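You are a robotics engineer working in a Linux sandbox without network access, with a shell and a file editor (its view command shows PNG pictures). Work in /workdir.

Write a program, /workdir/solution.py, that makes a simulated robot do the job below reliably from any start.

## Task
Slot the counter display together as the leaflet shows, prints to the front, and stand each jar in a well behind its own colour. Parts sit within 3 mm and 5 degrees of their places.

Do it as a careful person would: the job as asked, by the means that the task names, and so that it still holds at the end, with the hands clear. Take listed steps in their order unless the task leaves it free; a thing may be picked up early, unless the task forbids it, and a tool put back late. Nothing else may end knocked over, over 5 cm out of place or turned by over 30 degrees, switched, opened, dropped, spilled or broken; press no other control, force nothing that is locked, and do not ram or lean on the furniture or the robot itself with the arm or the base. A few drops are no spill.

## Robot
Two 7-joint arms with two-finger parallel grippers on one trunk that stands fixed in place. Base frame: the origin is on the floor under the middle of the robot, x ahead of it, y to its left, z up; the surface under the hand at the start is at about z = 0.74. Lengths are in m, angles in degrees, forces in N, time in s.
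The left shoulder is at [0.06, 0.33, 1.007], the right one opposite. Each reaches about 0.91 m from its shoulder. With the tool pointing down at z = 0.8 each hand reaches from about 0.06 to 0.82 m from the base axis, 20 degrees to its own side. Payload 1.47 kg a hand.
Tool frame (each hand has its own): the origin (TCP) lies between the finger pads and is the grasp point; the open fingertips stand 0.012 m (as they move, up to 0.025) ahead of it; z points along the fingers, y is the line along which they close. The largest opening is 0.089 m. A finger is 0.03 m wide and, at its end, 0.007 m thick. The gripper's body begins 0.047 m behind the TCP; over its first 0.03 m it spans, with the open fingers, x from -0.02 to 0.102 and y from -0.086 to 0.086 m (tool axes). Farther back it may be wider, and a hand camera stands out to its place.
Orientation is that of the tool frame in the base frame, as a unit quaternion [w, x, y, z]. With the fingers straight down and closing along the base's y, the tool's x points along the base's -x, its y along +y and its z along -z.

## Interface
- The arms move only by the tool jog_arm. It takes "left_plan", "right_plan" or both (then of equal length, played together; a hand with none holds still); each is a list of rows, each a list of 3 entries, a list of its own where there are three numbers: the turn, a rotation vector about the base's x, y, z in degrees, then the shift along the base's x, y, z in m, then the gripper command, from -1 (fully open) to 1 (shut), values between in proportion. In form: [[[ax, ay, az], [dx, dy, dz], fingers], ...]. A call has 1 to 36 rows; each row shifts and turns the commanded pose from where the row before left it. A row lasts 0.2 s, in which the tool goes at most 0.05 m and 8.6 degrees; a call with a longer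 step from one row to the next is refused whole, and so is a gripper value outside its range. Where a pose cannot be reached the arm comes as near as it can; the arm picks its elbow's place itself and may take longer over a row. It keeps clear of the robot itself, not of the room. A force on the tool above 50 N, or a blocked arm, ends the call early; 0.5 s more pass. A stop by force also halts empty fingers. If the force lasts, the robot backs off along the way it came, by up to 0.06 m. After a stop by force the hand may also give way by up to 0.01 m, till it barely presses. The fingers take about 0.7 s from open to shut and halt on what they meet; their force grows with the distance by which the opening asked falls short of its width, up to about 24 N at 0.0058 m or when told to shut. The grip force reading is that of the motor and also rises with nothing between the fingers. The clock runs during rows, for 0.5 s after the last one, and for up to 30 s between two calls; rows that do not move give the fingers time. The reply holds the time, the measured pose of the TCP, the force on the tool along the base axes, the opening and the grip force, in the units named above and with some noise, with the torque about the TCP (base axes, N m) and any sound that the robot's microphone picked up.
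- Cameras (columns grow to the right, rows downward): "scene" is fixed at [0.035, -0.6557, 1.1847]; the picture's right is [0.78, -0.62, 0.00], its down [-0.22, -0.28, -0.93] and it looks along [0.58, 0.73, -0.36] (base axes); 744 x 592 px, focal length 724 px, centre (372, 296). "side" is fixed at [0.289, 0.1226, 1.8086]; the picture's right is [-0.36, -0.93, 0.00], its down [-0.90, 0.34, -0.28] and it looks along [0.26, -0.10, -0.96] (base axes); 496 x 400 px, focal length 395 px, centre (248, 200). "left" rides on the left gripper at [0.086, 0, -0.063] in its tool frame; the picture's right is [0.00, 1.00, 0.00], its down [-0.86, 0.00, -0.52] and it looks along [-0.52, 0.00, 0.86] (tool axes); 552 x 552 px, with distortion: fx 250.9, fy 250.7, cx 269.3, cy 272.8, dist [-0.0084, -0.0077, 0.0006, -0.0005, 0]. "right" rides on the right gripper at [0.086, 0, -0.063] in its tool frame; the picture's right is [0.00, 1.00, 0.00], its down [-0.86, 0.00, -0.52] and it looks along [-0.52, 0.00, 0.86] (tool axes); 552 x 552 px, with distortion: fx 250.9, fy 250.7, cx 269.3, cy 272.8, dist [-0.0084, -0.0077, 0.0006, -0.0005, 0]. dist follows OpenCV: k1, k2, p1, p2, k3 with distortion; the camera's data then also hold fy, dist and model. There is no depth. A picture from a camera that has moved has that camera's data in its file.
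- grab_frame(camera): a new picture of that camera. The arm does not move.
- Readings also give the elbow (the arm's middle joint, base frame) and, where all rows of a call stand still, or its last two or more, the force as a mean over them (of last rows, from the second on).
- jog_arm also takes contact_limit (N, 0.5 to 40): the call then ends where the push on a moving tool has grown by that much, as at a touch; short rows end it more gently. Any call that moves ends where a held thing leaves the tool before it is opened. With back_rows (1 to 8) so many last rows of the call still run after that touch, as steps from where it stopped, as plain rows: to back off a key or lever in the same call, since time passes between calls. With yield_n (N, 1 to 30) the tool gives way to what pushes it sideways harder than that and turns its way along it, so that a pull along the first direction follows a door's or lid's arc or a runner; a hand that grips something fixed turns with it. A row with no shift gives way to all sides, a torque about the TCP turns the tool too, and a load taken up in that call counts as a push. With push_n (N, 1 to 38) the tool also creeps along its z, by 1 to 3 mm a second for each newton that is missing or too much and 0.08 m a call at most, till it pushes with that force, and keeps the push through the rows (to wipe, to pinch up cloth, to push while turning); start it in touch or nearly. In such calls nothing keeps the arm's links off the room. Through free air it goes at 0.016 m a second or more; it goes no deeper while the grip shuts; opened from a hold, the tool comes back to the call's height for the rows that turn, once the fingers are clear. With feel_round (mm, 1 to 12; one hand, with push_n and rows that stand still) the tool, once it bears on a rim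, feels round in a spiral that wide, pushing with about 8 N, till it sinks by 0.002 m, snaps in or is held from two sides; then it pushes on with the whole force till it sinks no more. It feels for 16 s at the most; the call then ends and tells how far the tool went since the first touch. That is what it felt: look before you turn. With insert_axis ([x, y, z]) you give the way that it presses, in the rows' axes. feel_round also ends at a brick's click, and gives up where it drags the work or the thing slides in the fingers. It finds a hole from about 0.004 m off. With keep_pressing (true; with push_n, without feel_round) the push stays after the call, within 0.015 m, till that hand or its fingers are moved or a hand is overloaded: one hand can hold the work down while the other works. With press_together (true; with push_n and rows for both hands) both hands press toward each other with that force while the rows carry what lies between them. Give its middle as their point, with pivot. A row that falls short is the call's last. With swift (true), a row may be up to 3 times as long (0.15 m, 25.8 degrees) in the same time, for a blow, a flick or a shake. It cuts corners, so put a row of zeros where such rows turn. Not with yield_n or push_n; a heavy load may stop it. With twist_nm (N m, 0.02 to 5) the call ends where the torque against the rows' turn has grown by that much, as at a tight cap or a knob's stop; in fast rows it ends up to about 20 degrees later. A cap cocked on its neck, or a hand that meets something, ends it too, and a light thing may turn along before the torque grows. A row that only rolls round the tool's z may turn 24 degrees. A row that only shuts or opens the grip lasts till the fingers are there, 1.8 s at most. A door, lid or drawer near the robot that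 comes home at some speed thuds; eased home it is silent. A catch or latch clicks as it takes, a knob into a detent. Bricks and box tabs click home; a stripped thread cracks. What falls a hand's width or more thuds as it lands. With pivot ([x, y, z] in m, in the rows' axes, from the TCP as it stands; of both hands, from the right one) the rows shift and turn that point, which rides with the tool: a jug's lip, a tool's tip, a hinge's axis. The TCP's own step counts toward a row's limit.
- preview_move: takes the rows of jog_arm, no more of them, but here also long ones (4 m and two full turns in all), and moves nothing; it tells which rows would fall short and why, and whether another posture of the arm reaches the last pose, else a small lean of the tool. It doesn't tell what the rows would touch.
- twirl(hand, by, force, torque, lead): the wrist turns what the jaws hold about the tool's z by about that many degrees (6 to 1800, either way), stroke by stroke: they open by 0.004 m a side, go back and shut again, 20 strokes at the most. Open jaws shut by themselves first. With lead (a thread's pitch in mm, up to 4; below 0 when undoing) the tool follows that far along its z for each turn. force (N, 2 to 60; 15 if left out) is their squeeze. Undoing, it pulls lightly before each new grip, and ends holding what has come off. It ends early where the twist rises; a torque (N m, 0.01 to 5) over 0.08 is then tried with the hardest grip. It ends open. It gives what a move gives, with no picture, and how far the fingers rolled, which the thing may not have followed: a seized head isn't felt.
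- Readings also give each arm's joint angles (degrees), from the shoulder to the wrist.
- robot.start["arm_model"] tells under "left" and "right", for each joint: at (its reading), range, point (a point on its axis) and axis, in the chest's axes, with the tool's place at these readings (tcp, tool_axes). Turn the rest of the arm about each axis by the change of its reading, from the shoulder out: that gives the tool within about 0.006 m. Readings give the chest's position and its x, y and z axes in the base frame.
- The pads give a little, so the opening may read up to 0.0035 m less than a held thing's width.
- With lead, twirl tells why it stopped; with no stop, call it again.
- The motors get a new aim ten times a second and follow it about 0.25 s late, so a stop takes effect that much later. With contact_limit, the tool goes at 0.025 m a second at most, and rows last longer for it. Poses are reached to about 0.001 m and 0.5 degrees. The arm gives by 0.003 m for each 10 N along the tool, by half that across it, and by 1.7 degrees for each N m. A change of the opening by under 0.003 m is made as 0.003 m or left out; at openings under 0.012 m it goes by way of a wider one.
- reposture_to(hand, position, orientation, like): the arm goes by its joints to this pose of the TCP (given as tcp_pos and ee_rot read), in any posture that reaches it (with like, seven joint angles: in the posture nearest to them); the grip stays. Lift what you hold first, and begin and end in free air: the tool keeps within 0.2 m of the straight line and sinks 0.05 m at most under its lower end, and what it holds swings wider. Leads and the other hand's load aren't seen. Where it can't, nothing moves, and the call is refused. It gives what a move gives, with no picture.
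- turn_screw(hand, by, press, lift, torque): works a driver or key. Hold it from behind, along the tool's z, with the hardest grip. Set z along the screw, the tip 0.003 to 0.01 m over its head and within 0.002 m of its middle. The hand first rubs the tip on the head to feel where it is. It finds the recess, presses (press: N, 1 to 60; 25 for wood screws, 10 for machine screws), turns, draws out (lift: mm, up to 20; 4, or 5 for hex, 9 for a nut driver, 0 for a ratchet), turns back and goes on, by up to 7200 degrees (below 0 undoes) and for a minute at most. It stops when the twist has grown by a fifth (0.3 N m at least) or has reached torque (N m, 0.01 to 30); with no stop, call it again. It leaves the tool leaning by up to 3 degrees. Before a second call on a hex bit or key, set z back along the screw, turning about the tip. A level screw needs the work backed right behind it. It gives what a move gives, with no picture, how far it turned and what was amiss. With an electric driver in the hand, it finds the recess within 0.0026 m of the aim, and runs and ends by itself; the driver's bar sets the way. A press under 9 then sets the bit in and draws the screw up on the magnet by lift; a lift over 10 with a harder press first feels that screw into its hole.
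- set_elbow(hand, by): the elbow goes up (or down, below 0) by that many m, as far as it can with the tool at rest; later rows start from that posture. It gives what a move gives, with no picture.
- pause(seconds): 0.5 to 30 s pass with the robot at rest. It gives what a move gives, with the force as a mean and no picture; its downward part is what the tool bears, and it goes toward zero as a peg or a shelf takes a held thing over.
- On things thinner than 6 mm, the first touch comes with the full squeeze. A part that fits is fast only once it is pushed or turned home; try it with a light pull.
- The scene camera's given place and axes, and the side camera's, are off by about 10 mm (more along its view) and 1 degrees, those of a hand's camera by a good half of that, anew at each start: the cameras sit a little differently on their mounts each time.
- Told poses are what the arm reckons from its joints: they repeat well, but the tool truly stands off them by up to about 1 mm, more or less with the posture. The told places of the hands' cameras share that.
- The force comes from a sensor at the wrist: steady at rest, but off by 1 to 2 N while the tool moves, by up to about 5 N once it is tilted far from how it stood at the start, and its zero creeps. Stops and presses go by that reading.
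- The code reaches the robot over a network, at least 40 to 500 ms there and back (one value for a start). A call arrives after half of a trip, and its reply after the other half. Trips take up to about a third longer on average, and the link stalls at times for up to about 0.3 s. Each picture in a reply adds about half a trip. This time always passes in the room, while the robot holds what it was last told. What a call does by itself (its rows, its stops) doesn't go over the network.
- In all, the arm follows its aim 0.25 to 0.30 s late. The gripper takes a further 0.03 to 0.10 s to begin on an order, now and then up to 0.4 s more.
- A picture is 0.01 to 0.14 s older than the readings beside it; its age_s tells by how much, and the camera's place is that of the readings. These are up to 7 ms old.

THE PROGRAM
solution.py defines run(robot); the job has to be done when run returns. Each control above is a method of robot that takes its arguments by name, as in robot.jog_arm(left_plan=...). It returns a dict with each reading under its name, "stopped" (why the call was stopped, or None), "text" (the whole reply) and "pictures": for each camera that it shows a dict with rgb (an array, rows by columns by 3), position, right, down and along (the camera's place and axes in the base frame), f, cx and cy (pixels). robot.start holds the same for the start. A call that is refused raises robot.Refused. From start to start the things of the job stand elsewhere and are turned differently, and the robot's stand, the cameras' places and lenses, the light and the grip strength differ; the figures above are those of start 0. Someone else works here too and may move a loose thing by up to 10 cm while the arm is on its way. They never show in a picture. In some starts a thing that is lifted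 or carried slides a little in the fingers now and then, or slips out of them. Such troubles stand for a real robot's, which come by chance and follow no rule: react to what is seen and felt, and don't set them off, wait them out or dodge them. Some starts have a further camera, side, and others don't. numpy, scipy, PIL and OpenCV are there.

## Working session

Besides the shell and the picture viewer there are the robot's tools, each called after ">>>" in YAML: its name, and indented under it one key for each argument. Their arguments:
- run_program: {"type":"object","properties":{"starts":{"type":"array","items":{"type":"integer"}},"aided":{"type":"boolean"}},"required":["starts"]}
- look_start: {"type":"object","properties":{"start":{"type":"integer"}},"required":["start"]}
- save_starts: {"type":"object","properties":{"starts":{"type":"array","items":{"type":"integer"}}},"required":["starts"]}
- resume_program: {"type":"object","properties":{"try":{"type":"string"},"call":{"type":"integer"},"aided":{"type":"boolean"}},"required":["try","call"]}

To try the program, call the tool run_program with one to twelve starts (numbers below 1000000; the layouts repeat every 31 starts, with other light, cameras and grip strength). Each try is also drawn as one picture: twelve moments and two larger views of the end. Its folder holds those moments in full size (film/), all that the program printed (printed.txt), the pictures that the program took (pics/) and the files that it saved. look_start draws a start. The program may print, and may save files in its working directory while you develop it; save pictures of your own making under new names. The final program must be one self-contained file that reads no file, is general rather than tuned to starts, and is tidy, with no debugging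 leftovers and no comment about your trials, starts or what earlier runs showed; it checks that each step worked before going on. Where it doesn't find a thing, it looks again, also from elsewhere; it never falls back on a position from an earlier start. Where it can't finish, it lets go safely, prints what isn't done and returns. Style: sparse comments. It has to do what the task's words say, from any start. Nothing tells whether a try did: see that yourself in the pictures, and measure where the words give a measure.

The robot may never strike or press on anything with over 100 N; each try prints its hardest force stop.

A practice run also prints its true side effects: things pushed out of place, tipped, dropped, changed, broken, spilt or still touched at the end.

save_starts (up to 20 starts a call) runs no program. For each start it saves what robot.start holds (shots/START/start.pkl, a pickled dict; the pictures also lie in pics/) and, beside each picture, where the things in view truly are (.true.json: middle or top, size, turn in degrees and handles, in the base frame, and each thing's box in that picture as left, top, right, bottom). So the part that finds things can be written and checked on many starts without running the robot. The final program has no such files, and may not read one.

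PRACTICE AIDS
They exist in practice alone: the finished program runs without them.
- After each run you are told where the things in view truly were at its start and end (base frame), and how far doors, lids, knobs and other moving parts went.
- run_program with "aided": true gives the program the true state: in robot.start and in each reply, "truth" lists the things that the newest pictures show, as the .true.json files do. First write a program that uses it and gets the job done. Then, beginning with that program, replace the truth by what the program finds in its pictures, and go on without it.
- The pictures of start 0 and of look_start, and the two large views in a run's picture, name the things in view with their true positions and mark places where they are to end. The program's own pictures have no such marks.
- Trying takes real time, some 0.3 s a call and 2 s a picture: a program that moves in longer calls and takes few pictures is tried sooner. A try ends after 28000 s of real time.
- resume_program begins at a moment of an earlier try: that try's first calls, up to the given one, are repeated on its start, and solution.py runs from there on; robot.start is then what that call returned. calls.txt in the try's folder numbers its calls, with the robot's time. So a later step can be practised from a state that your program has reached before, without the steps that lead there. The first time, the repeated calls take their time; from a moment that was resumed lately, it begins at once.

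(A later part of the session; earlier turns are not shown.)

```bash
cd /workdir && cat src/a_shapes.py src/b_vision.py
```

```text
"""Slots the counter display together and stocks it. Lengths are in mm, angles in degrees."""
import contextlib
import functools
import itertools
from collections import namedtuple

import cv2
import numpy as np
from scipy.spatial.transform import Rotation

X, Y, Z = np.eye(3)
DARK, PRINT, WHITE, TOP = range(4)
HUES = {"pine": 138, "lemon": 50, "rose": 330, "lake": 222}
BASE_THICK, GROOVE_DEPTH, SPAN = 20.0, 14.0, 110.0
DECK_THICK, WELL_DEPTH, WELLS = 15.0, 11.0, (78.0, 26.0, -26.0, -78.0)
JAR_RADIUS, JAR_HEIGHT, JAR_BAND, JAR_CAP = 18.0, 57.0, (11.5, 19.7), 44.3


class Trouble(Exception):
    """A step did not work out."""


def pose(p=(0, 0, 0), turn=(0, 0, 0)):
    T = np.eye(4)
    T[:3, :3] = cv2.Rodrigues(np.radians(np.array(turn, float)))[0]
    T[:3, 3] = p
    return T


def inv(T):
    return np.linalg.inv(T)


def apply(T, points):
    return np.asarray(points, float) @ T[:3, :3].T + T[:3, 3]


def shifted(T, d):
    return pose(d) @ T


def turn_of(R):
    return Rotation.from_matrix(R[:3, :3]).as_rotvec(degrees=True)


def offset(A, B):
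    """Shift and turn, in A's axes, that lead from A to B."""
    D = inv(A) @ B
    return np.r_[D[:3, 3], turn_of(D)]


def unit(v):
    return v / np.maximum(np.linalg.norm(v, axis=-1, keepdims=True), 1e-9)


def box(x, y, z, frame=np.eye(4)):
    lo, hi = np.sort([x, y, z], axis=1).T
    return frame @ pose((lo + hi) / 2), (hi - lo) / 2


def mirrored(half):
    return half + [(-u, v) for u, v in half[::-1]]


def rectangle(u, v, du, dv):
    return [(u - du, v - dv), (u + du, v - dv), (u + du, v + dv), (u - du, v + dv)]


def circle(u, v, r, n=28):
    return [(u + r * np.cos(a), v + r * np.sin(a)) for a in np.arange(n) * 2 * np.pi / n]


def skin(boxes, step):
    """Points on the surfaces of boxes."""
    points = []
    for T, half in boxes:
        axes = [np.linspace(-h, h, int(np.ceil(2 * h / step)) + 1) for h in half]
        grid = np.stack(np.meshgrid(*axes), -1).reshape(-1, 3)
        points.append(apply(T, grid[(np.abs(grid) >= half - 1e-6).any(1)]))
    return np.vstack(points)


class Shape:
    """Edges to look for, each between two faces, and boxes that fill the solid."""

    def __init__(self, boxes):
        self.boxes = boxes
        self.points = skin(boxes, 9)
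        self.rows = np.zeros((0, 22))

    def edge(self, a, b, face_a, face_b):
        """A face is (normal, direction into it, tone, width)."""
        length = np.linalg.norm(b - a)
        n = max(2, int(length / 4))
        faces = np.hstack([*face_a, *face_b])
        rows = [np.r_[a + (b - a) * (k + 0.7) / (n + 0.4), (b - a) / length, faces] for k in range(n)]
        self.rows = np.vstack([self.rows, rows])

    def prism(self, outline, u, v, depth, tones, wall=WHITE, flat=False):
        """The outline runs anticlockwise round the solid in (u, v) and is drawn out along u x v."""
        w = np.cross(u, v)
        corners = [a * u + b * v for a, b in outline]
        thick = depth[1] - depth[0]
        sides = []
        for a, b in zip(corners, corners[1:] + corners[:1]):
            along, length = unit(b - a), np.linalg.norm(b - a)
            normal = np.cross(along, w)
            tone = TOP if wall == WHITE and normal[2] > 0.5 else wall
            sides.append((a, along, normal, tone, length))
            for d, sign, cap in zip(depth, (-1, 1), tones):
                if cap is None or length < 4.5 and len(corners) < 28:
                    continue
                other = (sign * w, normal, wall, 10) if flat else (normal, -sign * w, tone, thick)
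                self.edge(a + d * w, b + d * w, (sign * w, -normal, cap, 10), other)
        for (_, t0, n0, tone0, l0), (a, t1, n1, tone1, l1) in zip(sides[-1:] + sides, sides):
            if not flat and None not in tones and t0 @ t1 < 0.9:
                self.edge(a + depth[0] * w, a + depth[1] * w, (n0, -t0, tone0, l0), (n1, t1, tone1, l1))
        return self


def base_shape():
    shape = Shape([box((-93.3, 96.7), (-130, 130), (-BASE_THICK, 0))])
    shape.prism(rectangle(1.7, 0, 95, 130), X, Y, (-BASE_THICK, 0), (None, PRINT), DARK)
    for y in (SPAN, -SPAN):
        shape.prism(rectangle(0, y, 86.1, 4)[::-1], X, Y, (-GROOVE_DEPTH, 0), (None, PRINT), DARK)
    shape.prism([(-47.1, -11), (-47.1, 11), (-61.8, 0)], X, Y, (0, 0), (None, TOP), PRINT, flat=True)
    return shape


def side_shape():
    outline = [(-84, 0), (84, 0), (84, 134), (73.5, 134), (71, 131.5), (71, 54), (65, 54), (65, 86.5),
               (62.5, 89), (47, 89), (47, 99), (44, 102), (26, 102), (23, 99), (23, 89), (7.5, 89),
               (5, 86.5), (5, 54), (-1, 54), (-1, 86.5), (-3.5, 89), (-11, 89), (-11, 44), (-26.5, 44),
               (-26.5, 54), (-29.5, 57), (-47.5, 57), (-50.5, 54), (-50.5, 44), (-65, 44), (-67.5, 41.5),
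               (-67.5, 28.5), (-73.5, 28.5), (-73.5, 41.5), (-76, 44), (-84, 44)]
    columns = [(-84, 84, 28.5), (-84, -73.5, 44), (-67.5, 84, 44), (-50.5, -26.5, 57), (-11, 84, 54),
               (-11, -1, 89), (5, 65, 89), (23, 47, 102), (71, 84, 134)]
    shape = Shape([box((a, b), (-2.5, 2.5), (0, top)) for a, b, top in columns])
    return shape.prism(outline, X, Z, (-2.5, 2.5), (PRINT, PRINT))


def cross_shape(height, slot, face=PRINT, ear=0):
    half = [(104.5, 0), (107, 2.5), (107, slot), (113, slot), (113, 2.5), (115.5, 0), (125, 0), (125, height + ear)]
    spans = [(-107, 107, 0, height), (-125, 125, slot, height), (113, 125, 0, height), (-125, -113, 0, height)]
    if ear:
        half += [(105, height + ear), (101, height + ear - 4), (101, height)]
        spans += [(101, 125, height, height + ear), (-125, -101, height, height + ear)]
    shape = Shape([box((-2.5, 2.5), (a, b), (lo, hi)) for a, b, lo, hi in spans])
    shape.prism(mirrored(half), Y, Z, (-2.5, 2.5), (face, WHITE))
    if face == WHITE:
        for y in WELLS:
            shape.prism(rectangle(y, 21.5, 23, 13.5)[::-1], Y, Z, (-2.5, -2.5), (WHITE, None), PRINT, flat=True)
    return shape


def arch(y):
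    return 91 - 20 * (y / 100) ** 2


def header_shape():
    boxes = [box((-2.5, 2.5), (y - 10, y + 10), (16, arch(abs(y) + 2) - 0.5)) for y in range(-90, 91, 20)]
    boxes += [box((x, 2 * x), (y - 9, y + 9), (0, 26)) for x in (-3, 3) for y in (-61, 61)]
    outline = [(-100, 16), (100, 16)] + [(y, arch(y)) for y in range(100, -101, -20)]
    shape = Shape(boxes).prism(outline, Y, Z, (-2.5, 2.5), (PRINT, WHITE))
    for y in (-61, 61):
        shape.prism(rectangle(y, 13, 9, 13), Y, Z, (-6, -6), (WHITE, None), PRINT, flat=True)
    return shape


def deck_shape():
    shape = Shape([box((-27, 27), (-125, 125), (0, DECK_THICK))])
    shape.prism(rectangle(0, 0, 27, 125), X, Y, (0, DECK_THICK), (WHITE, TOP))
    for hole in [rectangle(0, y, 12.8, 3.3) for y in (SPAN, -SPAN)] + [circle(0, y, 19.7, 14) for y in WELLS]:
        shape.prism(hole[::-1], X, Y, (DECK_THICK, DECK_THICK), (None, TOP), DARK, flat=True)
    return shape


def jar_shape():
    c, s = JAR_RADIUS * np.cos(np.pi / 8), JAR_RADIUS * np.sin(np.pi / 8)
    return Shape([box((-c, c), (-s, s), (0, JAR_HEIGHT), pose(turn=(0, 0, a))) for a in (0, 45, 90, 135)])


def finger_reach(opening):
    """How far the fingertips stand ahead of the TCP."""
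    return 24.7 - 13 * (max(0.0, opening - 30) / 59) ** 2


def gripper_boxes(opening):
    """The hand in its tool frame; the camera comes last."""
    tip, gap = finger_reach(opening), opening / 2
    knuckle = np.array([np.interp(opening, (0, 44, 89), v) for v in ((54, 73, 87), (-36, -47, -66))])
    boxes = [box((-23, 23), (-55, 55), (-43, -70)), box((-32, 32), (-54, 54), (-70, -110)),
             box((-38, 38), (-50, 50), (-110, -175)), box((-42, 42), (-42, 42), (-175, -280)),
             box((-61, -32), (-22, 22), (-80, -118))]
    for s in (1, -1):
        boxes += [box((-16, 16), (s * gap, s * (gap + 7)), (tip, tip - 12)),
                  box((-16, 16), (s * gap, s * (gap + 14)), (tip - 12, tip - 40)),
                  box((-15, 15), (s * (gap + 1), s * (gap + 18)), (tip - 40, -45))]
        joint = np.array([gap + 17, tip - 38])
        d = knuckle - joint
        frame = pose((0, s * joint[0], joint[1]), (np.degrees(np.arctan2(d[1], s * d[0])), 0, 0))
        boxes += [box((-8, 8), (0, np.linalg.norm(d)), (0, -12 * s), frame),
                  box((-8, 8), (s * 40, s * knuckle[0]), (knuckle[1], knuckle[1] - 10))]
    return boxes + [box((-14, 14), (-14, 14), (2, -26), pose((86, 0, -63), (0, -31, 0)))]


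SHAPES = {"base": base_shape(), "side": side_shape(), "deck": deck_shape(), "header": header_shape(),
          "back": cross_shape(153.5, 40, ear=11.5), "riser": cross_shape(89, 40),
          "front": cross_shape(44, 14.5, WHITE), "jar": jar_shape()}


class Thing:
    def __init__(self, kind, T, colour=None):
        self.kind, self.T, self.colour = kind, T, colour
        self.shape = SHAPES[kind]
        self.placed = False

    def boxes(self):
        return [(self.T @ T, half) for T, half in self.shape.boxes]


NOMINAL_MOUNT = pose((86, 0, -63), (0, -31.1, 0)) @ pose(turn=(0, 0, 90))


def hidden(points, eye, boxes):
    """Whether a box stands between each point and the eye."""
    out = np.zeros(len(points), bool)
    if not len(points):
        return out
    rays = points - eye
    centres = np.array([T[:3, 3] for T, _ in boxes]) - eye
    radii = np.linalg.norm([half for _, half in boxes], axis=1)
    along = np.clip(centres @ rays.T / (rays ** 2).sum(1), 0, 1)
    nearest = np.linalg.norm(along[..., None] * rays - centres[:, None], axis=2).min(1)
    for T, half in itertools.compress(boxes, nearest < radii):
        o = (eye - T[:3, 3]) @ T[:3, :3]
        d = rays @ T[:3, :3] + 1e-9
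        a, b = (-half - o) / d, (half - o) / d
        enter, leave = np.minimum(a, b).max(1), np.maximum(a, b).min(1)
        out |= (enter < leave) & (enter < 1) & (leave > 0)
    return out


def sample(image, px):
    m = px.reshape(-1, 2).astype(np.float32)
    n = len(m)
    m = np.vstack([m, np.zeros((-n % 512 or 512, 2), np.float32)]).reshape(-1, 512, 2)
    values = cv2.remap(image, m[..., 0], m[..., 1], cv2.INTER_LINEAR, borderMode=cv2.BORDER_REPLICATE)
    return values.reshape(-1, *image.shape[2:])[:n].reshape(px.shape[:-1] + image.shape[2:])


def hue_match(rgb, colour):
    """Chroma where the hue is that of the colour, else zero."""
    hsv = cv2.cvtColor(rgb.astype(np.float32), cv2.COLOR_RGB2HSV)
    away = np.abs((hsv[..., 0] - HUES[colour] + 180) % 360 - 180)
    return np.clip((34 - away) / 16, 0, 1) * hsv[..., 1] * hsv[..., 2]


class View:
    """A hand camera's picture. `hands` are boxes of the grippers that may stand in it."""

    def __init__(self, picture, tool, mount, hands):
        self.tool, self.mount, self.hands = tool, mount, hands
        self.error = np.eye(4)
        self.f = np.array([picture["f"], picture.get("fy", picture["f"])])
        self.centre = np.array([picture["cx"], picture["cy"]]) - 0.5
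        self.dist = picture.get("dist", np.zeros(5))
        rgb = cv2.GaussianBlur(picture["rgb"].astype(np.float32), (0, 0), 0.6)
        pale = rgb[rgb.min(2) >= np.percentile(rgb.min(2), 93)].mean(0)
        self.rgb = rgb * (pale.mean() / pale * 220 / max(60.0, np.percentile(rgb.mean(2), 99))).astype(np.float32)
        self.size = np.array(rgb.shape[1::-1])
        self.layers = {}

    @property
    def camera(self):
        return self.tool @ self.error @ self.mount.T

    def layer(self, name):
        if name not in self.layers:
            r, g, b = cv2.split(self.rgb)
            if name == "white":
                self.layers[name] = self.rgb.min(2)
            elif name == "teal":
                self.layers[name] = 0.7 * g + 0.3 * b - r
            elif name == "bright":
                self.layers[name] = g
            else:
                self.layers[name] = hue_match(self.rgb, name)
        return self.layers[name]

    def project(self, points):
        P = apply(inv(self.camera), points)
        x, y = np.moveaxis(np.clip(P[..., :2] / np.maximum(P[..., 2:], 1), -2, 2), -1, 0)
        k1, k2, p1, p2, k3 = self.dist
        r = x * x + y * y
        s = 1 + r * (k1 + r * (k2 + r * k3))
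        bent = np.stack([x * s + 2 * p1 * x * y + p2 * (r + 2 * x * x),
                         y * s + 2 * p2 * x * y + p1 * (r + 2 * y * y)], -1)
        return np.where(P[..., 2:] > 10, bent * self.f + self.centre, -1e3)

    def inside(self, px, margin=4):
        return ((px > margin) & (px < self.size - 1 - margin)).all(-1)

    def on_plane(self, px, z):
        K = np.array([[self.f[0], 0, self.centre[0]], [0, self.f[1], self.centre[1]], [0, 0, 1]])
        n = cv2.undistortPoints(np.array(px, float).reshape(-1, 1, 2), K, np.array(self.dist))[:, 0]
        rays = np.c_[n, np.ones(len(n))] @ self.camera[:3, :3].T
        eye = self.camera[:3, 3]
        return eye + rays * (z - eye[2]) / rays[:, 2:]


def solid_edges(thing, eye, focal):
    """Edge points that face the eye: place, tangent, the side on which a layer is higher, that layer, a lift."""
    rows = thing.shape.rows
    P, sight = rows[:, :3], eye - rows[:, :3]
    reach = np.linalg.norm(sight, axis=1)
    across = unit(np.cross(rows[:, 3:6], sight))
    faces = []
    for f in (rows[:, 6:14], rows[:, 14:22]):
        width = np.abs((f[:, 3:6] * across).sum(1)) * f[:, 7] * focal / reach
        faces.append(((f[:, :3] * sight).sum(1) > 0, width > 1.8, f[:, 6]))
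    (seen_a, wide_a, tone_a), (seen_b, wide_b, tone_b) = faces
    both = seen_a & seen_b
    use_a = np.where(both, tone_a > tone_b, seen_a)
    face = np.where(use_a[:, None], rows[:, 6:14], rows[:, 14:22])
    keep = np.where(both, wide_a & wide_b & (tone_a != tone_b), seen_a & wide_a | seen_b & wide_b)
    keep &= (face[:, 6] > DARK) & (face[:, 2] > -0.5)
    layer = np.where(face[:, 6] >= WHITE, "white", np.where(both, "bright", "teal"))
    return P[keep], rows[keep, 3:6], face[keep, 3:6], layer[keep], (face[:, 3:6] * 0.6 + face[:, :3] * 0.3)[keep]


def jar_edges(thing, eye):
    """Like solid_edges, for the outline of a jar's cap, its label and the band under it."""
    bearing, reach = np.arctan2(eye[1], eye[0]), max(np.hypot(*eye[:2]), JAR_RADIUS + 0.01)
    limb, above = np.arccos(JAR_RADIUS / reach), eye[2] > JAR_HEIGHT
    radius, rows = JAR_RADIUS - 0.3, []
    for a in np.linspace(-np.pi, np.pi, 48, endpoint=False):
        out = np.array([np.cos(bearing + a), np.sin(bearing + a), 0])
        rings = [(JAR_HEIGHT - 1, -out if above else -Z)] if (abs(a) < limb) != above else []
        if abs(a) < limb - 0.3 and limb > 0.6:
            rings += [(JAR_CAP, Z), (JAR_BAND[1], -Z), (JAR_BAND[0], Z)]
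        rows += [(radius * out + z * Z, np.cross(Z, out), high, thing.colour, out) for z, high in rings]
    for a in (limb, -limb) if limb > 0.6 else ():
        out = np.array([np.cos(bearing + a), np.sin(bearing + a), 0])
        for z in (*np.arange(JAR_BAND[0] + 1.5, JAR_BAND[1] - 1, 2), *np.arange(JAR_CAP + 1.5, JAR_HEIGHT - 2, 1.5)):
            rows.append((radius * out + z * Z, Z, -out, thing.colour, out))
    return tuple(np.array(column) for column in zip(*rows))


class Edges:
    """The edge points of a thing that a view should show."""

    def __init__(self, view, thing, things):
        self.view, self.thing = view, thing
        eye = view.camera[:3, 3]
        local = apply(inv(thing.T), eye)
        P, along, high, layer, lift = (jar_edges(thing, local) if thing.kind == "jar"
                                       else solid_edges(thing, local, view.f[0]))
        px = view.project(apply(thing.T, P))
        keep = view.inside(px)
        blockers = view.hands + [b for t in {thing, *things} for b in t.boxes()]
        keep[keep] = ~hidden(apply(thing.T, (P + lift)[keep]), eye, blockers)
        px = px[keep]
        self.P, self.layer = P[keep], layer[keep]
        tangent = unit(view.project(apply(thing.T, self.P + 0.1 * along[keep])) - px)
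        normal = tangent[:, ::-1] * (1, -1)
        side = view.project(apply(thing.T, self.P + 0.1 * high[keep])) - px
        self.normal = normal * np.sign((normal * side).sum(1))[:, None]

    def read(self, px):
        """The layers at pixels px[..., point, 2]."""
        values = np.zeros(px.shape[:-1], np.float32)
        for name in set(self.layer):
            values[..., self.layer == name] = sample(self.view.layer(name), px[..., self.layer == name, :])
        return values

    def scores(self, poses, width, count=150):
        """How well the edges show for each pose, from -0.5 to 1."""
        pick = np.unique(np.linspace(0, len(self.P) - 1, count).astype(int))
        px = self.view.project(np.einsum("kij,nj->kni", poses[:, :3, :3], self.P[pick]) + poses[:, None, :3, 3])
        rise = np.zeros(px.shape[:-1], np.float32)
        for name in set(self.layer[pick]):
            these = self.layer[pick] == name
            image = cv2.GaussianBlur(self.view.layer(name), (0, 0), 0.5 * width)
            step = width * self.normal[pick][these]
            rise[:, these] = sample(image, px[:, these] + step) - sample(image, px[:, these] - step)
        return (np.clip(rise / 25, -0.5, 1) * self.view.inside(px)).mean(1)

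    def find(self, span):
        """Looks across each edge for the step in its layer."""
        px = self.view.project(apply(self.thing.T, self.P))
        steps = np.arange(-span - 1.5, span + 1.6, 0.5)
        line = px + steps[:, None, None] * self.normal
        beside = self.normal[:, ::-1] * (0.8, -0.8)
        profile = (self.read(line - beside) + self.read(line) + self.read(line + beside)) / 3
        slope, at = profile[4:] - profile[:-4], steps[2:-2]
        left, mid, right = slope[:-2], slope[1:-1], slope[2:]
        merit = np.where((mid >= left) & (mid > right), np.minimum(mid, 60), 0)
        k = (merit * np.exp(-0.7 * (at[1:-1, None] / span) ** 2)).argmax(0)
        n = np.arange(len(px))
        left, mid, right = left[k, n], mid[k, n], right[k, n]
        shift = at[1:-1][k] + 0.25 * (right - left) / np.maximum(2 * mid - left - right, 1e-3)
        self.weight = np.clip((merit[k, n] - 5) / 12, 0, 1)
        self.found = px + np.where(self.weight > 0, shift, 0)[:, None] * self.normal

    def misses(self):
        return ((self.view.project(apply(self.thing.T, self.P)) - self.found) * self.normal).sum(1)

    def slopes(self, frame):
        """Change of the misses as the points shift and turn with a frame."""
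        world = apply(self.thing.T, self.P)
        camera = self.view.camera
        P = apply(inv(camera), world)
        n = self.normal * self.view.f / P[:, 2:]
        pull = np.c_[n, -(n * P[:, :2]).sum(1) / P[:, 2]] @ camera[:3, :3].T @ frame[:3, :3]
        return np.c_[pull, np.radians(np.cross(apply(inv(frame), world), pull))]


class Mount:
    def __init__(self):
        self.T = NOMINAL_MOUNT.copy()


def fit(views, targets, things, spans=(4, 2.5, 1.5), arm_error=None, mounts=(), priors=None, slack=1):
    """Moves things, and cameras if asked, till the edges match.

    targets maps each thing to how far it may be off in its own axes (None: it stays).
    Returns for each the share of its edge points that were found within slack pixels, and their number.
    """
    free = [(t, "T", np.array(s, float)) for t, s in targets.items() if s is not None]
    free += [(m, "T", np.array([7, 7, 7, 0.7, 0.7, 0.7])) for m in mounts]
    free += [(v, "error", np.array(arm_error, float)) for v in views if arm_error is not None]
    start = [np.eye(4) if key == "error" else (priors or {}).get(item, item.T) for item, key, _ in free]
    column = {item: slice(6 * i, 6 * i + 6) for i, (item, _, _) in enumerate(free)}
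    stiffness = np.hstack([np.maximum(s, 1e-3) ** -2.0 for _, _, s in free] or [[]])
    for span in spans:
        sets = [e for e in (Edges(v, t, things) for v in views for t in targets) if len(e.P)]
        for e in sets:
            e.find(span)
        for _ in range(4 if free else 0):
            H = np.diag(stiffness)
            g = stiffness * np.hstack([offset(T, getattr(item, key)) for T, (item, key, _) in zip(start, free)])
            for e in sets:
                J = np.zeros((len(e.P), len(g)))
                for item, frame, sign in ((e.thing, e.thing.T, 1), (e.view.mount, e.view.camera, -1),
                                          (e.view, e.view.tool @ e.view.error, -1)):
                    if item in column:
                        J[:, column[item]] = sign * e.slopes(frame)
                r = e.misses()
                w = e.weight / (1 + (r / (0.3 * span)) ** 2) / (0.5 + 0.2 * span) ** 2
                H += J.T @ (J * w[:, None])
                g += J.T @ (w * r)
            step = -np.linalg.solve(H, g)
            for item, key, _ in free:
                d = step[column[item]]
                setattr(item, key, getattr(item, key) @ pose(d[:3], d[3:]))
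    result = {}
    for thing in targets:
        hits = np.hstack([(e.weight > 0.2) & (np.abs(e.misses()) < slack) for e in sets if e.thing is thing] or [[]])
        result[thing] = (hits.mean() if len(hits) else 0.0, len(hits))
    return result


def nearby(T, ranges, about=(0, 0, 0)):
    """Poses round T. ranges maps an axis (0-2 shift, 3-5 turn) to (extent, step)."""
    axes = [np.arange(-ranges[i][0], ranges[i][0] + 1e-6, ranges[i][1]) if i in ranges else [0.0] for i in range(6)]
    d = np.stack(np.meshgrid(*axes), -1).reshape(-1, 6)
    D = np.tile(np.eye(4), (len(d), 1, 1))
    D[:, :3, :3] = Rotation.from_rotvec(d[:, 3:], degrees=True).as_matrix()
    D[:, :3, 3] = d[:, :3]
    return T @ pose(about) @ D @ inv(pose(about))


def search(views, thing, things, poses, width, count=150):
    """Moves the thing to the pose at which its edges show best."""
    sets = [e for e in (Edges(v, thing, things) for v in views) if len(e.P) > 8]
    if not sets:
        return 0.0
    chunks = np.array_split(poses, 1 + len(poses) // 3000)
    total = np.average([np.hstack([e.scores(c, width, count) for c in chunks]) for e in sets], 0,
                       [np.sqrt(len(e.P)) for e in sets])
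    thing.T = poses[total.argmax()]
    return total.max()


def sweep(views, thing, rests, centre, extent, count=6, cell=2.0):
    """Likely poses of a thing round a centre, from its outline seen from above. rests are ways it may stand."""
    pad = 86
    nx, ny = (int(e / cell) for e in extent)
    grid = np.stack(np.meshgrid(centre[0] + cell * np.arange(-nx - pad, nx + pad + 1),
                                centre[1] + cell * np.arange(-ny - pad, ny + pad + 1), indexing="ij"), -1)
    maps = {}

    def layer_at(name, z):
        if (name, z) not in maps:
            points = np.dstack([grid, np.full(grid.shape[:2], z)])[::2, ::2]
            stack = []
            for view in views:
                px = cv2.resize(view.project(points).astype(np.float32), None, fx=2, fy=2)
                px = (px[:-1, :-1] + px[1:, 1:]) / 2
                values = cv2.remap(view.layer(name), px[..., 0], px[..., 1], cv2.INTER_LINEAR)
                stack.append(np.where(view.inside(px), values, np.nan))
            maps[name, z] = np.array(stack, np.float32)
        return maps[name, z]

    def window(stack, p):
        i, j = np.round(p[:2] / cell).astype(int) + pad
        return stack[:, i:i + 2 * nx + 1, j:j + 2 * ny + 1]

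    scores = []
    for rest in rests:
        eye = apply(inv(rest), (0, 0, 1e4))
        P, _, high, layer, _ = jar_edges(thing, eye) if thing.kind == "jar" else solid_edges(thing, eye, 1e4)
        P, high = apply(rest, P), unit(high @ rest[:3, :3].T * (1, 1, 0))
        total, seen = 0, 0
        picks = np.unique(np.linspace(0, len(P) - 1, 64).astype(int))
        for i in picks:
            stack = layer_at(layer[i], 4 * round(P[i, 2] / 4))
            rise = window(stack, P[i] + 2.4 * high[i]) - window(stack, P[i] - 3 * high[i])
            valid = np.isfinite(rise)
            total = total + np.where(valid, np.clip(rise / 40, -0.5, 1), 0).sum(0)
            seen = seen + valid.sum(0)
        scores.append(total / (seen + 0.7 * len(picks)))
    best, which = np.max(scores, 0), np.argmax(scores, 0)
    found = []
    for _ in range(count):
        i, j = np.unravel_index(best.argmax(), best.shape)
        if best[i, j] < 0.1:
            break
        found.append(shifted(rests[which[i, j]], (*grid[i + pad, j + pad], 0)))
        along = 25 if thing.kind not in ("jar", "side") else 7
        across = 25 if thing.kind == "side" else 7
        best[max(0, i - across):i + across + 1, max(0, j - along):j + along + 1] = -1
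    return found
```

```bash
cd /workdir && cat src/c_motion.py src/d_grasps.py
```

```text
class Arm:
    """Joint model of one arm, in radians."""

    def __init__(self, model, chest):
        self.at, self.limits = np.radians(model["at"]), np.radians(model["range"])
        self.limits[5, 0] = np.radians(12)  # keeps the wrist from flipping over
        self.points = np.array(model["point"]) * 1e3 + chest
        self.axes = unit(np.array(model["axis"]))
        self.tool = pose(np.array(model["tcp"]) * 1e3 + chest, turn_of(np.array(model["tool_axes"]).T))
        self.shoulder, elbow, wrist = self.points[[1, 3, 5]]
        self.length = np.linalg.norm(elbow - self.shoulder) + np.linalg.norm(wrist - elbow)
        local = apply(inv(self.tool), wrist)
        self.back, self.aside = -local[2], np.hypot(*local[:2])

    def spare(self, T):
        """How much further the wrist could stretch."""
        s = (self.shoulder - T[:3, 3]) @ T[:3, :3]
        return self.length - np.hypot(s[2] + self.back, np.hypot(*s[:2]) - self.aside)

    def frames(self, q):
        F, points, axes = np.eye(4), [], []
        for point, axis, angle in zip(self.points, self.axes, q - self.at):
            points.append(apply(F, point))
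            axes.append(F[:3, :3] @ axis)
            step = pose(turn=np.degrees(angle) * axis)
            step[:3, 3] = point - step[:3, :3] @ point
            F = F @ step
        return F @ self.tool, np.array(points), np.array(axes)

    def solve(self, T, seed=None):
        """Joint angles with the elbow up, or None. The last joint may lie past its range."""
        q = seed
        if seed is None:
            d = T[:3, 3] - self.back * T[:3, 2] - self.shoulder
            q = np.array([np.arctan2(d[1], d[0]) * self.axes[0, 2], 0.3, 0, 1.6, 0, 1.2, 0])
            F, _, axes = self.frames(q)
            q[6] = np.arctan2(np.cross(F[:3, 1], T[:3, 1]) @ axes[6], F[:3, 1] @ T[:3, 1])
        for i in range(50):
            F, points, axes = self.frames(q)
            miss = np.r_[T[:3, 3] - F[:3, 3], 250 * cv2.Rodrigues(T[:3, :3] @ F[:3, :3].T)[0].ravel()]
            if (i > 5 or seed is not None) and np.linalg.norm(miss) < 0.5:
                if seed is None:
                    q[6] = (q[6] + np.pi) % (2 * np.pi) - np.pi
                return q
            J = np.vstack([np.cross(axes, F[:3, 3] - points).T, 250 * axes.T])
            inverse = J.T @ np.linalg.inv(J @ J.T + 30 * np.eye(6))
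            pull = -q * (0, 0, 0.5, 0, 0.05, 0, 0) * (i < 12 and seed is None)
            step = inverse @ miss + pull - inverse @ (J @ pull)
            q = q + step / max(1, np.abs(step).max() / 0.4)
        return None

    def margin(self, q):
        """Degrees to the nearest joint limit."""
        return -180 if q is None else np.degrees(np.min([q - self.limits[:, 0], self.limits[:, 1] - q]))

    def follow(self, poses, q):
        """Joint angles along poses, or None where they come near a limit."""
        postures, least = [], min(4, self.margin(self.solve(poses[0], q)) - 1)
        for T in poses:
            q = self.solve(T, q)
            if q is None or self.margin(q) < least:
                return None
            postures.append(q)
        return postures

    def link_boxes(self, q):
        points = self.frames(q)[1]
        return [rod(points[a], points[b], r) for a, b, r in ((1, 3, 60), (3, 5, 52), (5, 6, 45))]

    def link_points(self, q):
        return skin(self.link_boxes(q)[1:], 36)


def rod(a, b, radius):
    return box((-radius, radius), (-radius, radius), (-radius, np.linalg.norm(b - a) + radius), facing(a, b - a, Y + 0.1))


def facing(p, z, y):
    """The frame at p with this z, and its y as near to the given one as can be."""
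    T = pose(p)
    T[:3, 2] = unit(np.array(z, float))
    T[:3, 0] = unit(np.cross(y, T[:3, 2]))
    T[:3, 1] = np.cross(T[:3, 2], T[:3, 0])
    return T


def between(A, B, share):
    T = pose(turn=share * turn_of(B @ inv(A))) @ A
    T[:3, 3] = A[:3, 3] + share * (B[:3, 3] - A[:3, 3])
    return T


def gap(A, B):
    """Distance and angle between two poses."""
    d = offset(A, B)
    return np.linalg.norm(d[:3]), np.linalg.norm(d[3:])


def trace(poses, step=15, turn=6):
    out = [poses[0]]
    for A, B in zip(poses, poses[1:]):
        n = max(1, int(np.ceil(np.max(np.divide(gap(A, B), (step, turn))))))
        out += [between(A, B, k / n) for k in range(1, n + 1)]
    return out


@functools.lru_cache(None)
def gripper_points(opening):
    boxes = gripper_boxes(opening)
    return np.vstack([skin(boxes[:5], 11), skin(boxes[5:], 6)])


class Room:
    """Obstacles, for measuring clearances."""

    def __init__(self, things=(), boxes=(), floor=-np.inf):
        self.floor = floor
        solids = [(b, False) for thing in things if thing.kind != "jar" for b in thing.boxes()]
        solids += [(box((-JAR_RADIUS, JAR_RADIUS), (-JAR_RADIUS, JAR_RADIUS), (0, JAR_HEIGHT), thing.T), True)
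                   for thing in things if thing.kind == "jar"]
        self.solids = solids + [(b, False) for b in boxes]
        centres = np.array([T[:3, 3] for (T, _), _ in self.solids]).reshape(-1, 3)
        spreads = np.array([np.abs(T[:3, :3]) @ half for (T, half), _ in self.solids]).reshape(-1, 3)
        self.low, self.high = centres - spreads, centres + spreads

    def clearance(self, points, floor=True, far=24.0):
        """Least distance of the points from anything, below zero inside it, far at most."""
        P = np.ascontiguousarray(points.T)
        low, high = P.min(1), P.max(1)
        least = min(far, low[2] - self.floor) if floor else far
        apart = np.maximum(self.low - high, low - self.high).max(1)
        for k in np.argsort(apart):
            if apart[k] >= least or least < -3:
                break
            near = P[:, P[2] < self.high[k, 2] + max(least, 0)]
            if near.size:
                (T, half), is_round = self.solids[k]
                d = np.abs(T[:3, :3].T @ (near - T[:3, 3:]))
                d = np.array([np.hypot(d[0], d[1]), d[2]]) - half[1:, None] if is_round else d - half[:, None]
                depth = d.max(0).min()
                if depth < least:
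                    least = min(least, depth if depth < 0 else np.sqrt((np.maximum(d, 0) ** 2).sum(0).min()))
        return least


def route(arm, room, points, start, goal, need=14.0, spare=3.0):
    """The shortest clear way up, across and down for the points that ride with the tool, or None."""
    ends = [(T, min(need, room.clearance(apply(T, points)) - 1)) for T in (start, goal)]
    spare = min(spare, arm.spare(start) - 0.1, arm.spare(goal) - 0.1)

    def clear(T):
        limit = min(c + 0.3 * max(0, np.linalg.norm((T - E)[:2, 3]) - 10) for E, c in ends)
        return arm.spare(T) >= spare and room.clearance(apply(T, points)) >= min(need, limit)

    def over(T, z, back):
        return shifted(T, (-back, 0, max(0, z - T[2, 3])))

    low = min(start[2, 3], goal[2, 3])
    ways = [[start, goal]]
    for rise, back in itertools.product((0, 15, 30, 50, 75, 100, 130, 170, 220, 280), (0, 20, 60, 140)):
        a, b = over(start, low + rise, back), over(goal, low + rise, back)
        ways.append([start, a, b, goal])
        if back:
            ways += [[start, over(start, low + rise, 0), b, goal], [start, a, over(goal, low + rise, 0), goal],
                     [start, over(start, low + rise, 0), a, b, over(goal, low + rise, 0), goal]]
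    ways.sort(key=lambda way: sum(np.linalg.norm((A - B)[:3, 3]) for A, B in zip(way, way[1:])) + len(way))
    known = {}

    def leg_clear(A, B):
        key = A.tobytes(), B.tobytes()
        if key not in known:
            steps = trace([A, B])
            known[key] = all(clear(steps[k]) for k in np.argsort(np.arange(len(steps)) % 4, kind="stable"))
        return known[key]

    for way in ways:
        if all(arm.spare(T) >= spare for T in way) and all(leg_clear(A, B) for A, B in zip(way, way[1:])):
            return [B for A, B in zip(way, way[1:]) if max(gap(A, B)) > 0.01]
    return None


class Hand:
    def __init__(self, robot, name, readings):
        self.robot, self.name, self.readings = robot, name, readings
        self.side = 1 if name == "left" else -1
        self.arm = Arm(robot.start["arm_model"][name], np.array(robot.start["chest position"]) * 1e3)
        self.mount, self.other = Mount(), None
        self.aim, self.grip = self.T, -1.0
        self.held, self.grasp, self.source = None, None, None

    def read(self, what):
        return np.array(self.readings[f"{self.name}_{what}"], float)

    @property
    def T(self):
        w, x, y, z = self.read("ee_rot")
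        return pose(self.read("tcp_pos") * 1e3, Rotation.from_quat([x, y, z, w]).as_rotvec(degrees=True))

    @property
    def opening(self):
        return float(self.read("opening")) * 1e3

    @property
    def joints(self):
        return np.radians(self.read("joint angles"))

    def holding(self):
        return self.held is not None and self.opening > HANDLING[self.held.kind].width - 3.6

    def boxes(self):
        T = self.T
        return [(T @ B, half) for B, half in gripper_boxes(self.opening)]

    def bulk(self):
        """Boxes round the hand and its arm, with some room to spare."""
        return [(T, half + 12) for T, half in self.boxes() + self.arm.link_boxes(self.joints)]

    def points(self):
        points = gripper_points(round(self.opening))
        return np.vstack([points, apply(self.grasp, self.held.shape.points)]) if self.held else points

    def take(self, reply):
        self.readings.update({k: v for k, v in reply.items() if k.startswith(("left_", "right_"))})
        if self.held:
            self.held.T = self.T @ self.grasp
        return reply["stopped"]

    def rows(self, poses):
        return [[turn_of(B @ inv(A)).tolist(), ((B - A)[:3, 3] / 1e3).tolist(), self.grip]
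                for A, B in zip(poses, poses[1:])]

    def can(self, way):
        rows = self.rows(trace([self.aim, *way], 400, 60))
        return "fall short" not in self.robot.preview_move(**{self.name + "_plan": rows})["text"]

    def jog(self, poses, **options):
        stopped = self.take(self.robot.jog_arm(**{self.name + "_plan": self.rows(poses)}, **options))
        astray = stopped or gap(self.T, poses[-1])[0] > 2
        self.aim = self.T if astray else between(poses[-1], self.T, 0.5)
        return not stopped

    def move(self, way, step=30, touch=None):
        """Goes through poses at step mm a row. Returns whether it got there without a stop."""
        poses = [self.aim]
        for T in way:
            poses += trace([poses[-1], T], step, min(7.5, step))[1:] + [T]
        poses.pop()
        options = {"contact_limit": touch} if touch else {}
        if not all(self.jog(poses[k:k + 37], **options) for k in range(0, len(poses) - 1, 36)):
            return False
        if way and not touch and 2 < gap(self.T, way[-1])[0] < 10:
            self.jog([self.aim, way[-1]])
        distance, angle = gap(self.T, way[-1]) if way else (0, 0)
        return distance < 4 and angle < 2

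    def open(self, width, wait=True):
        self.grip = float(np.clip(1 - 2 * width / 88.8, -1, 1))
        if width:
            self.held = None
        if wait:
            self.jog([self.aim] * 3)

    def ready(self, roll):
        """A pose out of the way, with the last joint near this angle, and its posture."""
        q = self.arm.solve(facing((370, 410 * self.side, 1090), -Z, Y))
        q[6] = np.clip(roll, -2.6, 2.6)
        return self.arm.frames(q)[0], q

    def reposture(self, T, q):
        x, y, z, w = Rotation.from_matrix(T[:3, :3]).as_quat()
        try:
            stopped = self.take(self.robot.reposture_to(hand=self.name, position=(T[:3, 3] / 1e3).tolist(),
                                                        orientation=[w, x, y, z], like=np.degrees(q).tolist()))
        except self.robot.Refused:
            return False
        self.aim = self.T if stopped or gap(self.T, T)[0] > 2 else T
        return not stopped

    def look(self):
        picture = self.robot.grab_frame(camera=self.name)["pictures"][self.name]
        axes = np.array([picture["right"], picture["down"], picture["along"]]).T
        tool = pose(self.T[:3, 3], turn_of(axes @ NOMINAL_MOUNT[:3, :3].T))
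        blockers = self.boxes()[:-1] + self.other.boxes() + self.other.arm.link_boxes(self.other.joints)[1:]
        return View(picture, tool, self.mount, blockers)


# closing: the thing's axis that the fingers shut along; mouth, hover: heights over the seat;
# pivot: height in the thing about which it may lean as it goes in
Handling = namedtuple("Handling", "closing width depths openings mouth hover pivot")
HANDLING = {"side": Handling(Y, 5, (14, 22, 30), (13, 22), 14, 24, None),
            "deck": Handling(X, 54, (8, 10.5), (60, 66, 76), 13, 22, 8),
            "back": Handling(X, 5, (14, 22, 30), (13, 22, 36), 40, 100, 48),
            "riser": Handling(X, 5, (10, 14, 18), (13, 22), 40, 100, None),
            "front": Handling(X, 5, (7, 8.5), (13, 22), 15.5, 54, None),
            "header": Handling(X, 5, (14, 22, 30), (13, 22), 16, 36, 10),
            "jar": Handling(Y, 36, (12, 16, 22), (41, 48, 58), 11, 28, None)}
Grip = namedtuple("Grip", "cost tool depth")
Site = namedtuple("Site", "cost stance opening rise roll")
Plan = namedtuple("Plan", "cost hand thing grip take put")
APPROACH = 22


@functools.lru_cache(None)
def grips(kind):
    """Poses of the tool on a thing, the surest first."""
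    shape, how = SHAPES[kind], HANDLING[kind]
    along = X + Y - how.closing
    places = shape.points @ along
    middle = np.average([T[:3, 3] @ along for T, _ in shape.boxes], weights=[h.prod() for _, h in shape.boxes])
    reach = finger_reach(how.width)
    pad = np.stack(np.meshgrid(np.arange(-14, 15, 2), 0, reach - np.arange(1, 34, 2)), -1).reshape(-1, 3)
    stations = {"jar": [0], "side": [15, 25, 35, 45]}.get(kind, np.arange(-84, 85, 21))
    found = []
    for s, depth, tilt, flip in itertools.product(stations, how.depths, range(-75, 76, 15), (1, -1)):
        if tilt < 0 and kind in ("jar", "side"):
            continue
        z = np.sin(np.radians(tilt)) * along - np.cos(np.radians(tilt)) * Z
        top = shape.points[np.abs(places - s) < 6, 2].max()
        tip = (s + 8 * (kind == "jar") * z @ along) * along + (top - depth) * Z
        tool = facing(tip - reach * z, z, flip * how.closing)
        P = apply(tool, pad)
        area = 4 * np.any([(np.abs(apply(inv(T), P)) <= half).all(1) for T, half in shape.boxes], 0).sum()
        if area > 150:
            blind = kind == "jar" and tool[0, 0] > 0
            cost = 500 / area + abs(s - middle) / 60 + (tilt / 50) ** 2 + 1.5 * blind
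            found.append(Grip(cost, tool, depth + 16 * abs(z @ along)))
    return sorted(found, key=lambda grip: grip.cost)


def squared(kind, grasp):
    """The nearest way for a thing to lie flat between the pads."""
    tool, closing = inv(grasp), HANDLING[kind].closing
    flat = 1 - closing
    return inv(facing(tool[:3, 3] * flat, tool[:3, 2] * flat, tool[:3, 1] * closing))


def stances(kind, taking):
    """Ways a thing may stand for the hand, as (cost, its pose in its own frame, least rise)."""
    how = HANDLING[kind]
    if kind == "jar":
        yaws = range(-105, 106, 15) if taking else range(-24, 25, 8)
        return [(abs(a) / 90, pose(turn=(0, 0, a)), 0) for a in yaws]
    found = [(0, np.eye(4), 0)]
    if kind == "deck":
        found.append((0, pose(turn=(0, 0, 180)), 0))
    for lean in (2, 3.5) if how.pivot else ():
        pivot = pose((0, 0, 4 if taking else how.pivot))
        rise = 0 if taking else max(0, how.mouth - 4 - 1 / np.tan(np.radians(lean)))
        found.append((1.5 * lean, pivot @ pose(turn=(0, -lean, 0)) @ inv(pivot), rise))
    return found


def reach_cost(arm, T, above):
    spare = min(arm.spare(T), arm.spare(shifted(T, above * Z)))
    return np.inf if spare < 2 else max(0, 35 - spare) ** 2 / 400


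def best_site(arm, room, thing, T, grip, taking, budget):
    """The cheapest way to take the thing from T, or to leave it there; None if over the budget."""
    how, best = HANDLING[thing.kind], None
    above = grip.depth + APPROACH if taking else how.hover
    options = [(cost + reach_cost(arm, shifted(T @ stance @ grip.tool, rise * Z), above - rise), stance, rise)
               for cost, stance, rise in stances(thing.kind, taking)]
    for cost, stance, least in sorted(options, key=lambda option: option[0]):
        tool = T @ stance @ grip.tool
        if cost >= budget or apply(tool, gripper_points(how.width))[:, 2].min() < room.floor + 2.5:
            break
        itself, q = Room([Thing(thing.kind, T if taking else T @ stance)]), None
        for opening in how.openings[::-1] if taking else how.openings[:1]:
            points = apply(tool, gripper_points(opening))
            own, rise = itself.clearance(points), least
            fixed = cost + taking * 6 / max(own, 0.1)
            while own >= 1.5 and rise <= (0 if taking else how.mouth - 4) and fixed + rise / 6 < budget:
                clear = room.clearance(points + rise * Z, floor=False)
                if clear >= 1.5 and fixed + rise / 6 + 7 / clear < budget:
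                    q = arm.solve(shifted(tool, least * Z)) if q is None else q
                    if arm.margin(q) < 8 or room.clearance(arm.link_points(q)) < 10:
                        break
                    clear = min(clear, *(room.clearance(points + (rise + h) * Z, floor=False) for h in (14, 32)))
                    total = fixed + rise / 6 + 7 / max(clear, 0.1) + max(0, 25 - arm.margin(q)) / 10
                    if clear >= 1.5 and total < budget:
                        best, budget = Site(total, stance, opening, rise, q[6]), total
                rise += max(1.5, 2 - clear)
    return best


def best_plan(hands, choices, seat, failed=()):
    """Which hand takes which thing, and how. choices pairs each thing with the room round it."""
    best, budget, patience = None, 40, np.inf
    for grip, hand in itertools.product(grips(choices[0][0].kind), hands):
        doubt = sum(1 + 3 * (gap(plan.grip.tool, grip.tool)[1] < 20) for plan in failed if plan.hand is hand)
        grip = grip._replace(cost=grip.cost + doubt)
        thing, room = choices[0]
        put = best_site(hand.arm, room, thing, seat, grip, False, budget - grip.cost - 0.6)
        for thing, room in choices if put else ():
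            take = best_site(hand.arm, room, thing, thing.T, grip, True, budget - grip.cost - put.cost)
            cost = take and grip.cost + put.cost + take.cost + 4 * (abs(take.roll - put.roll) > 2.5)
            if take and cost < budget:
                best, budget, patience = Plan(cost, hand, thing, grip, take, put), cost, 40 * cost
        patience -= 1
        if patience < 0:
            break
    return best


def gaze(target, azimuth, elevation, distance, spin):
    """The tool pose whose camera sees the target clear of the fingers."""
    out = pose(turn=(0, 0, azimuth))[:3, :3] @ pose(turn=(0, -elevation, 0))[:3, 0]
    sight = facing(target + distance * out, -out, np.cross(out, Z)) @ pose(turn=(0, 0, spin))
    return sight @ inv(pose(NOMINAL_MOUNT[:3, 3], (0, -17, 0)))
```

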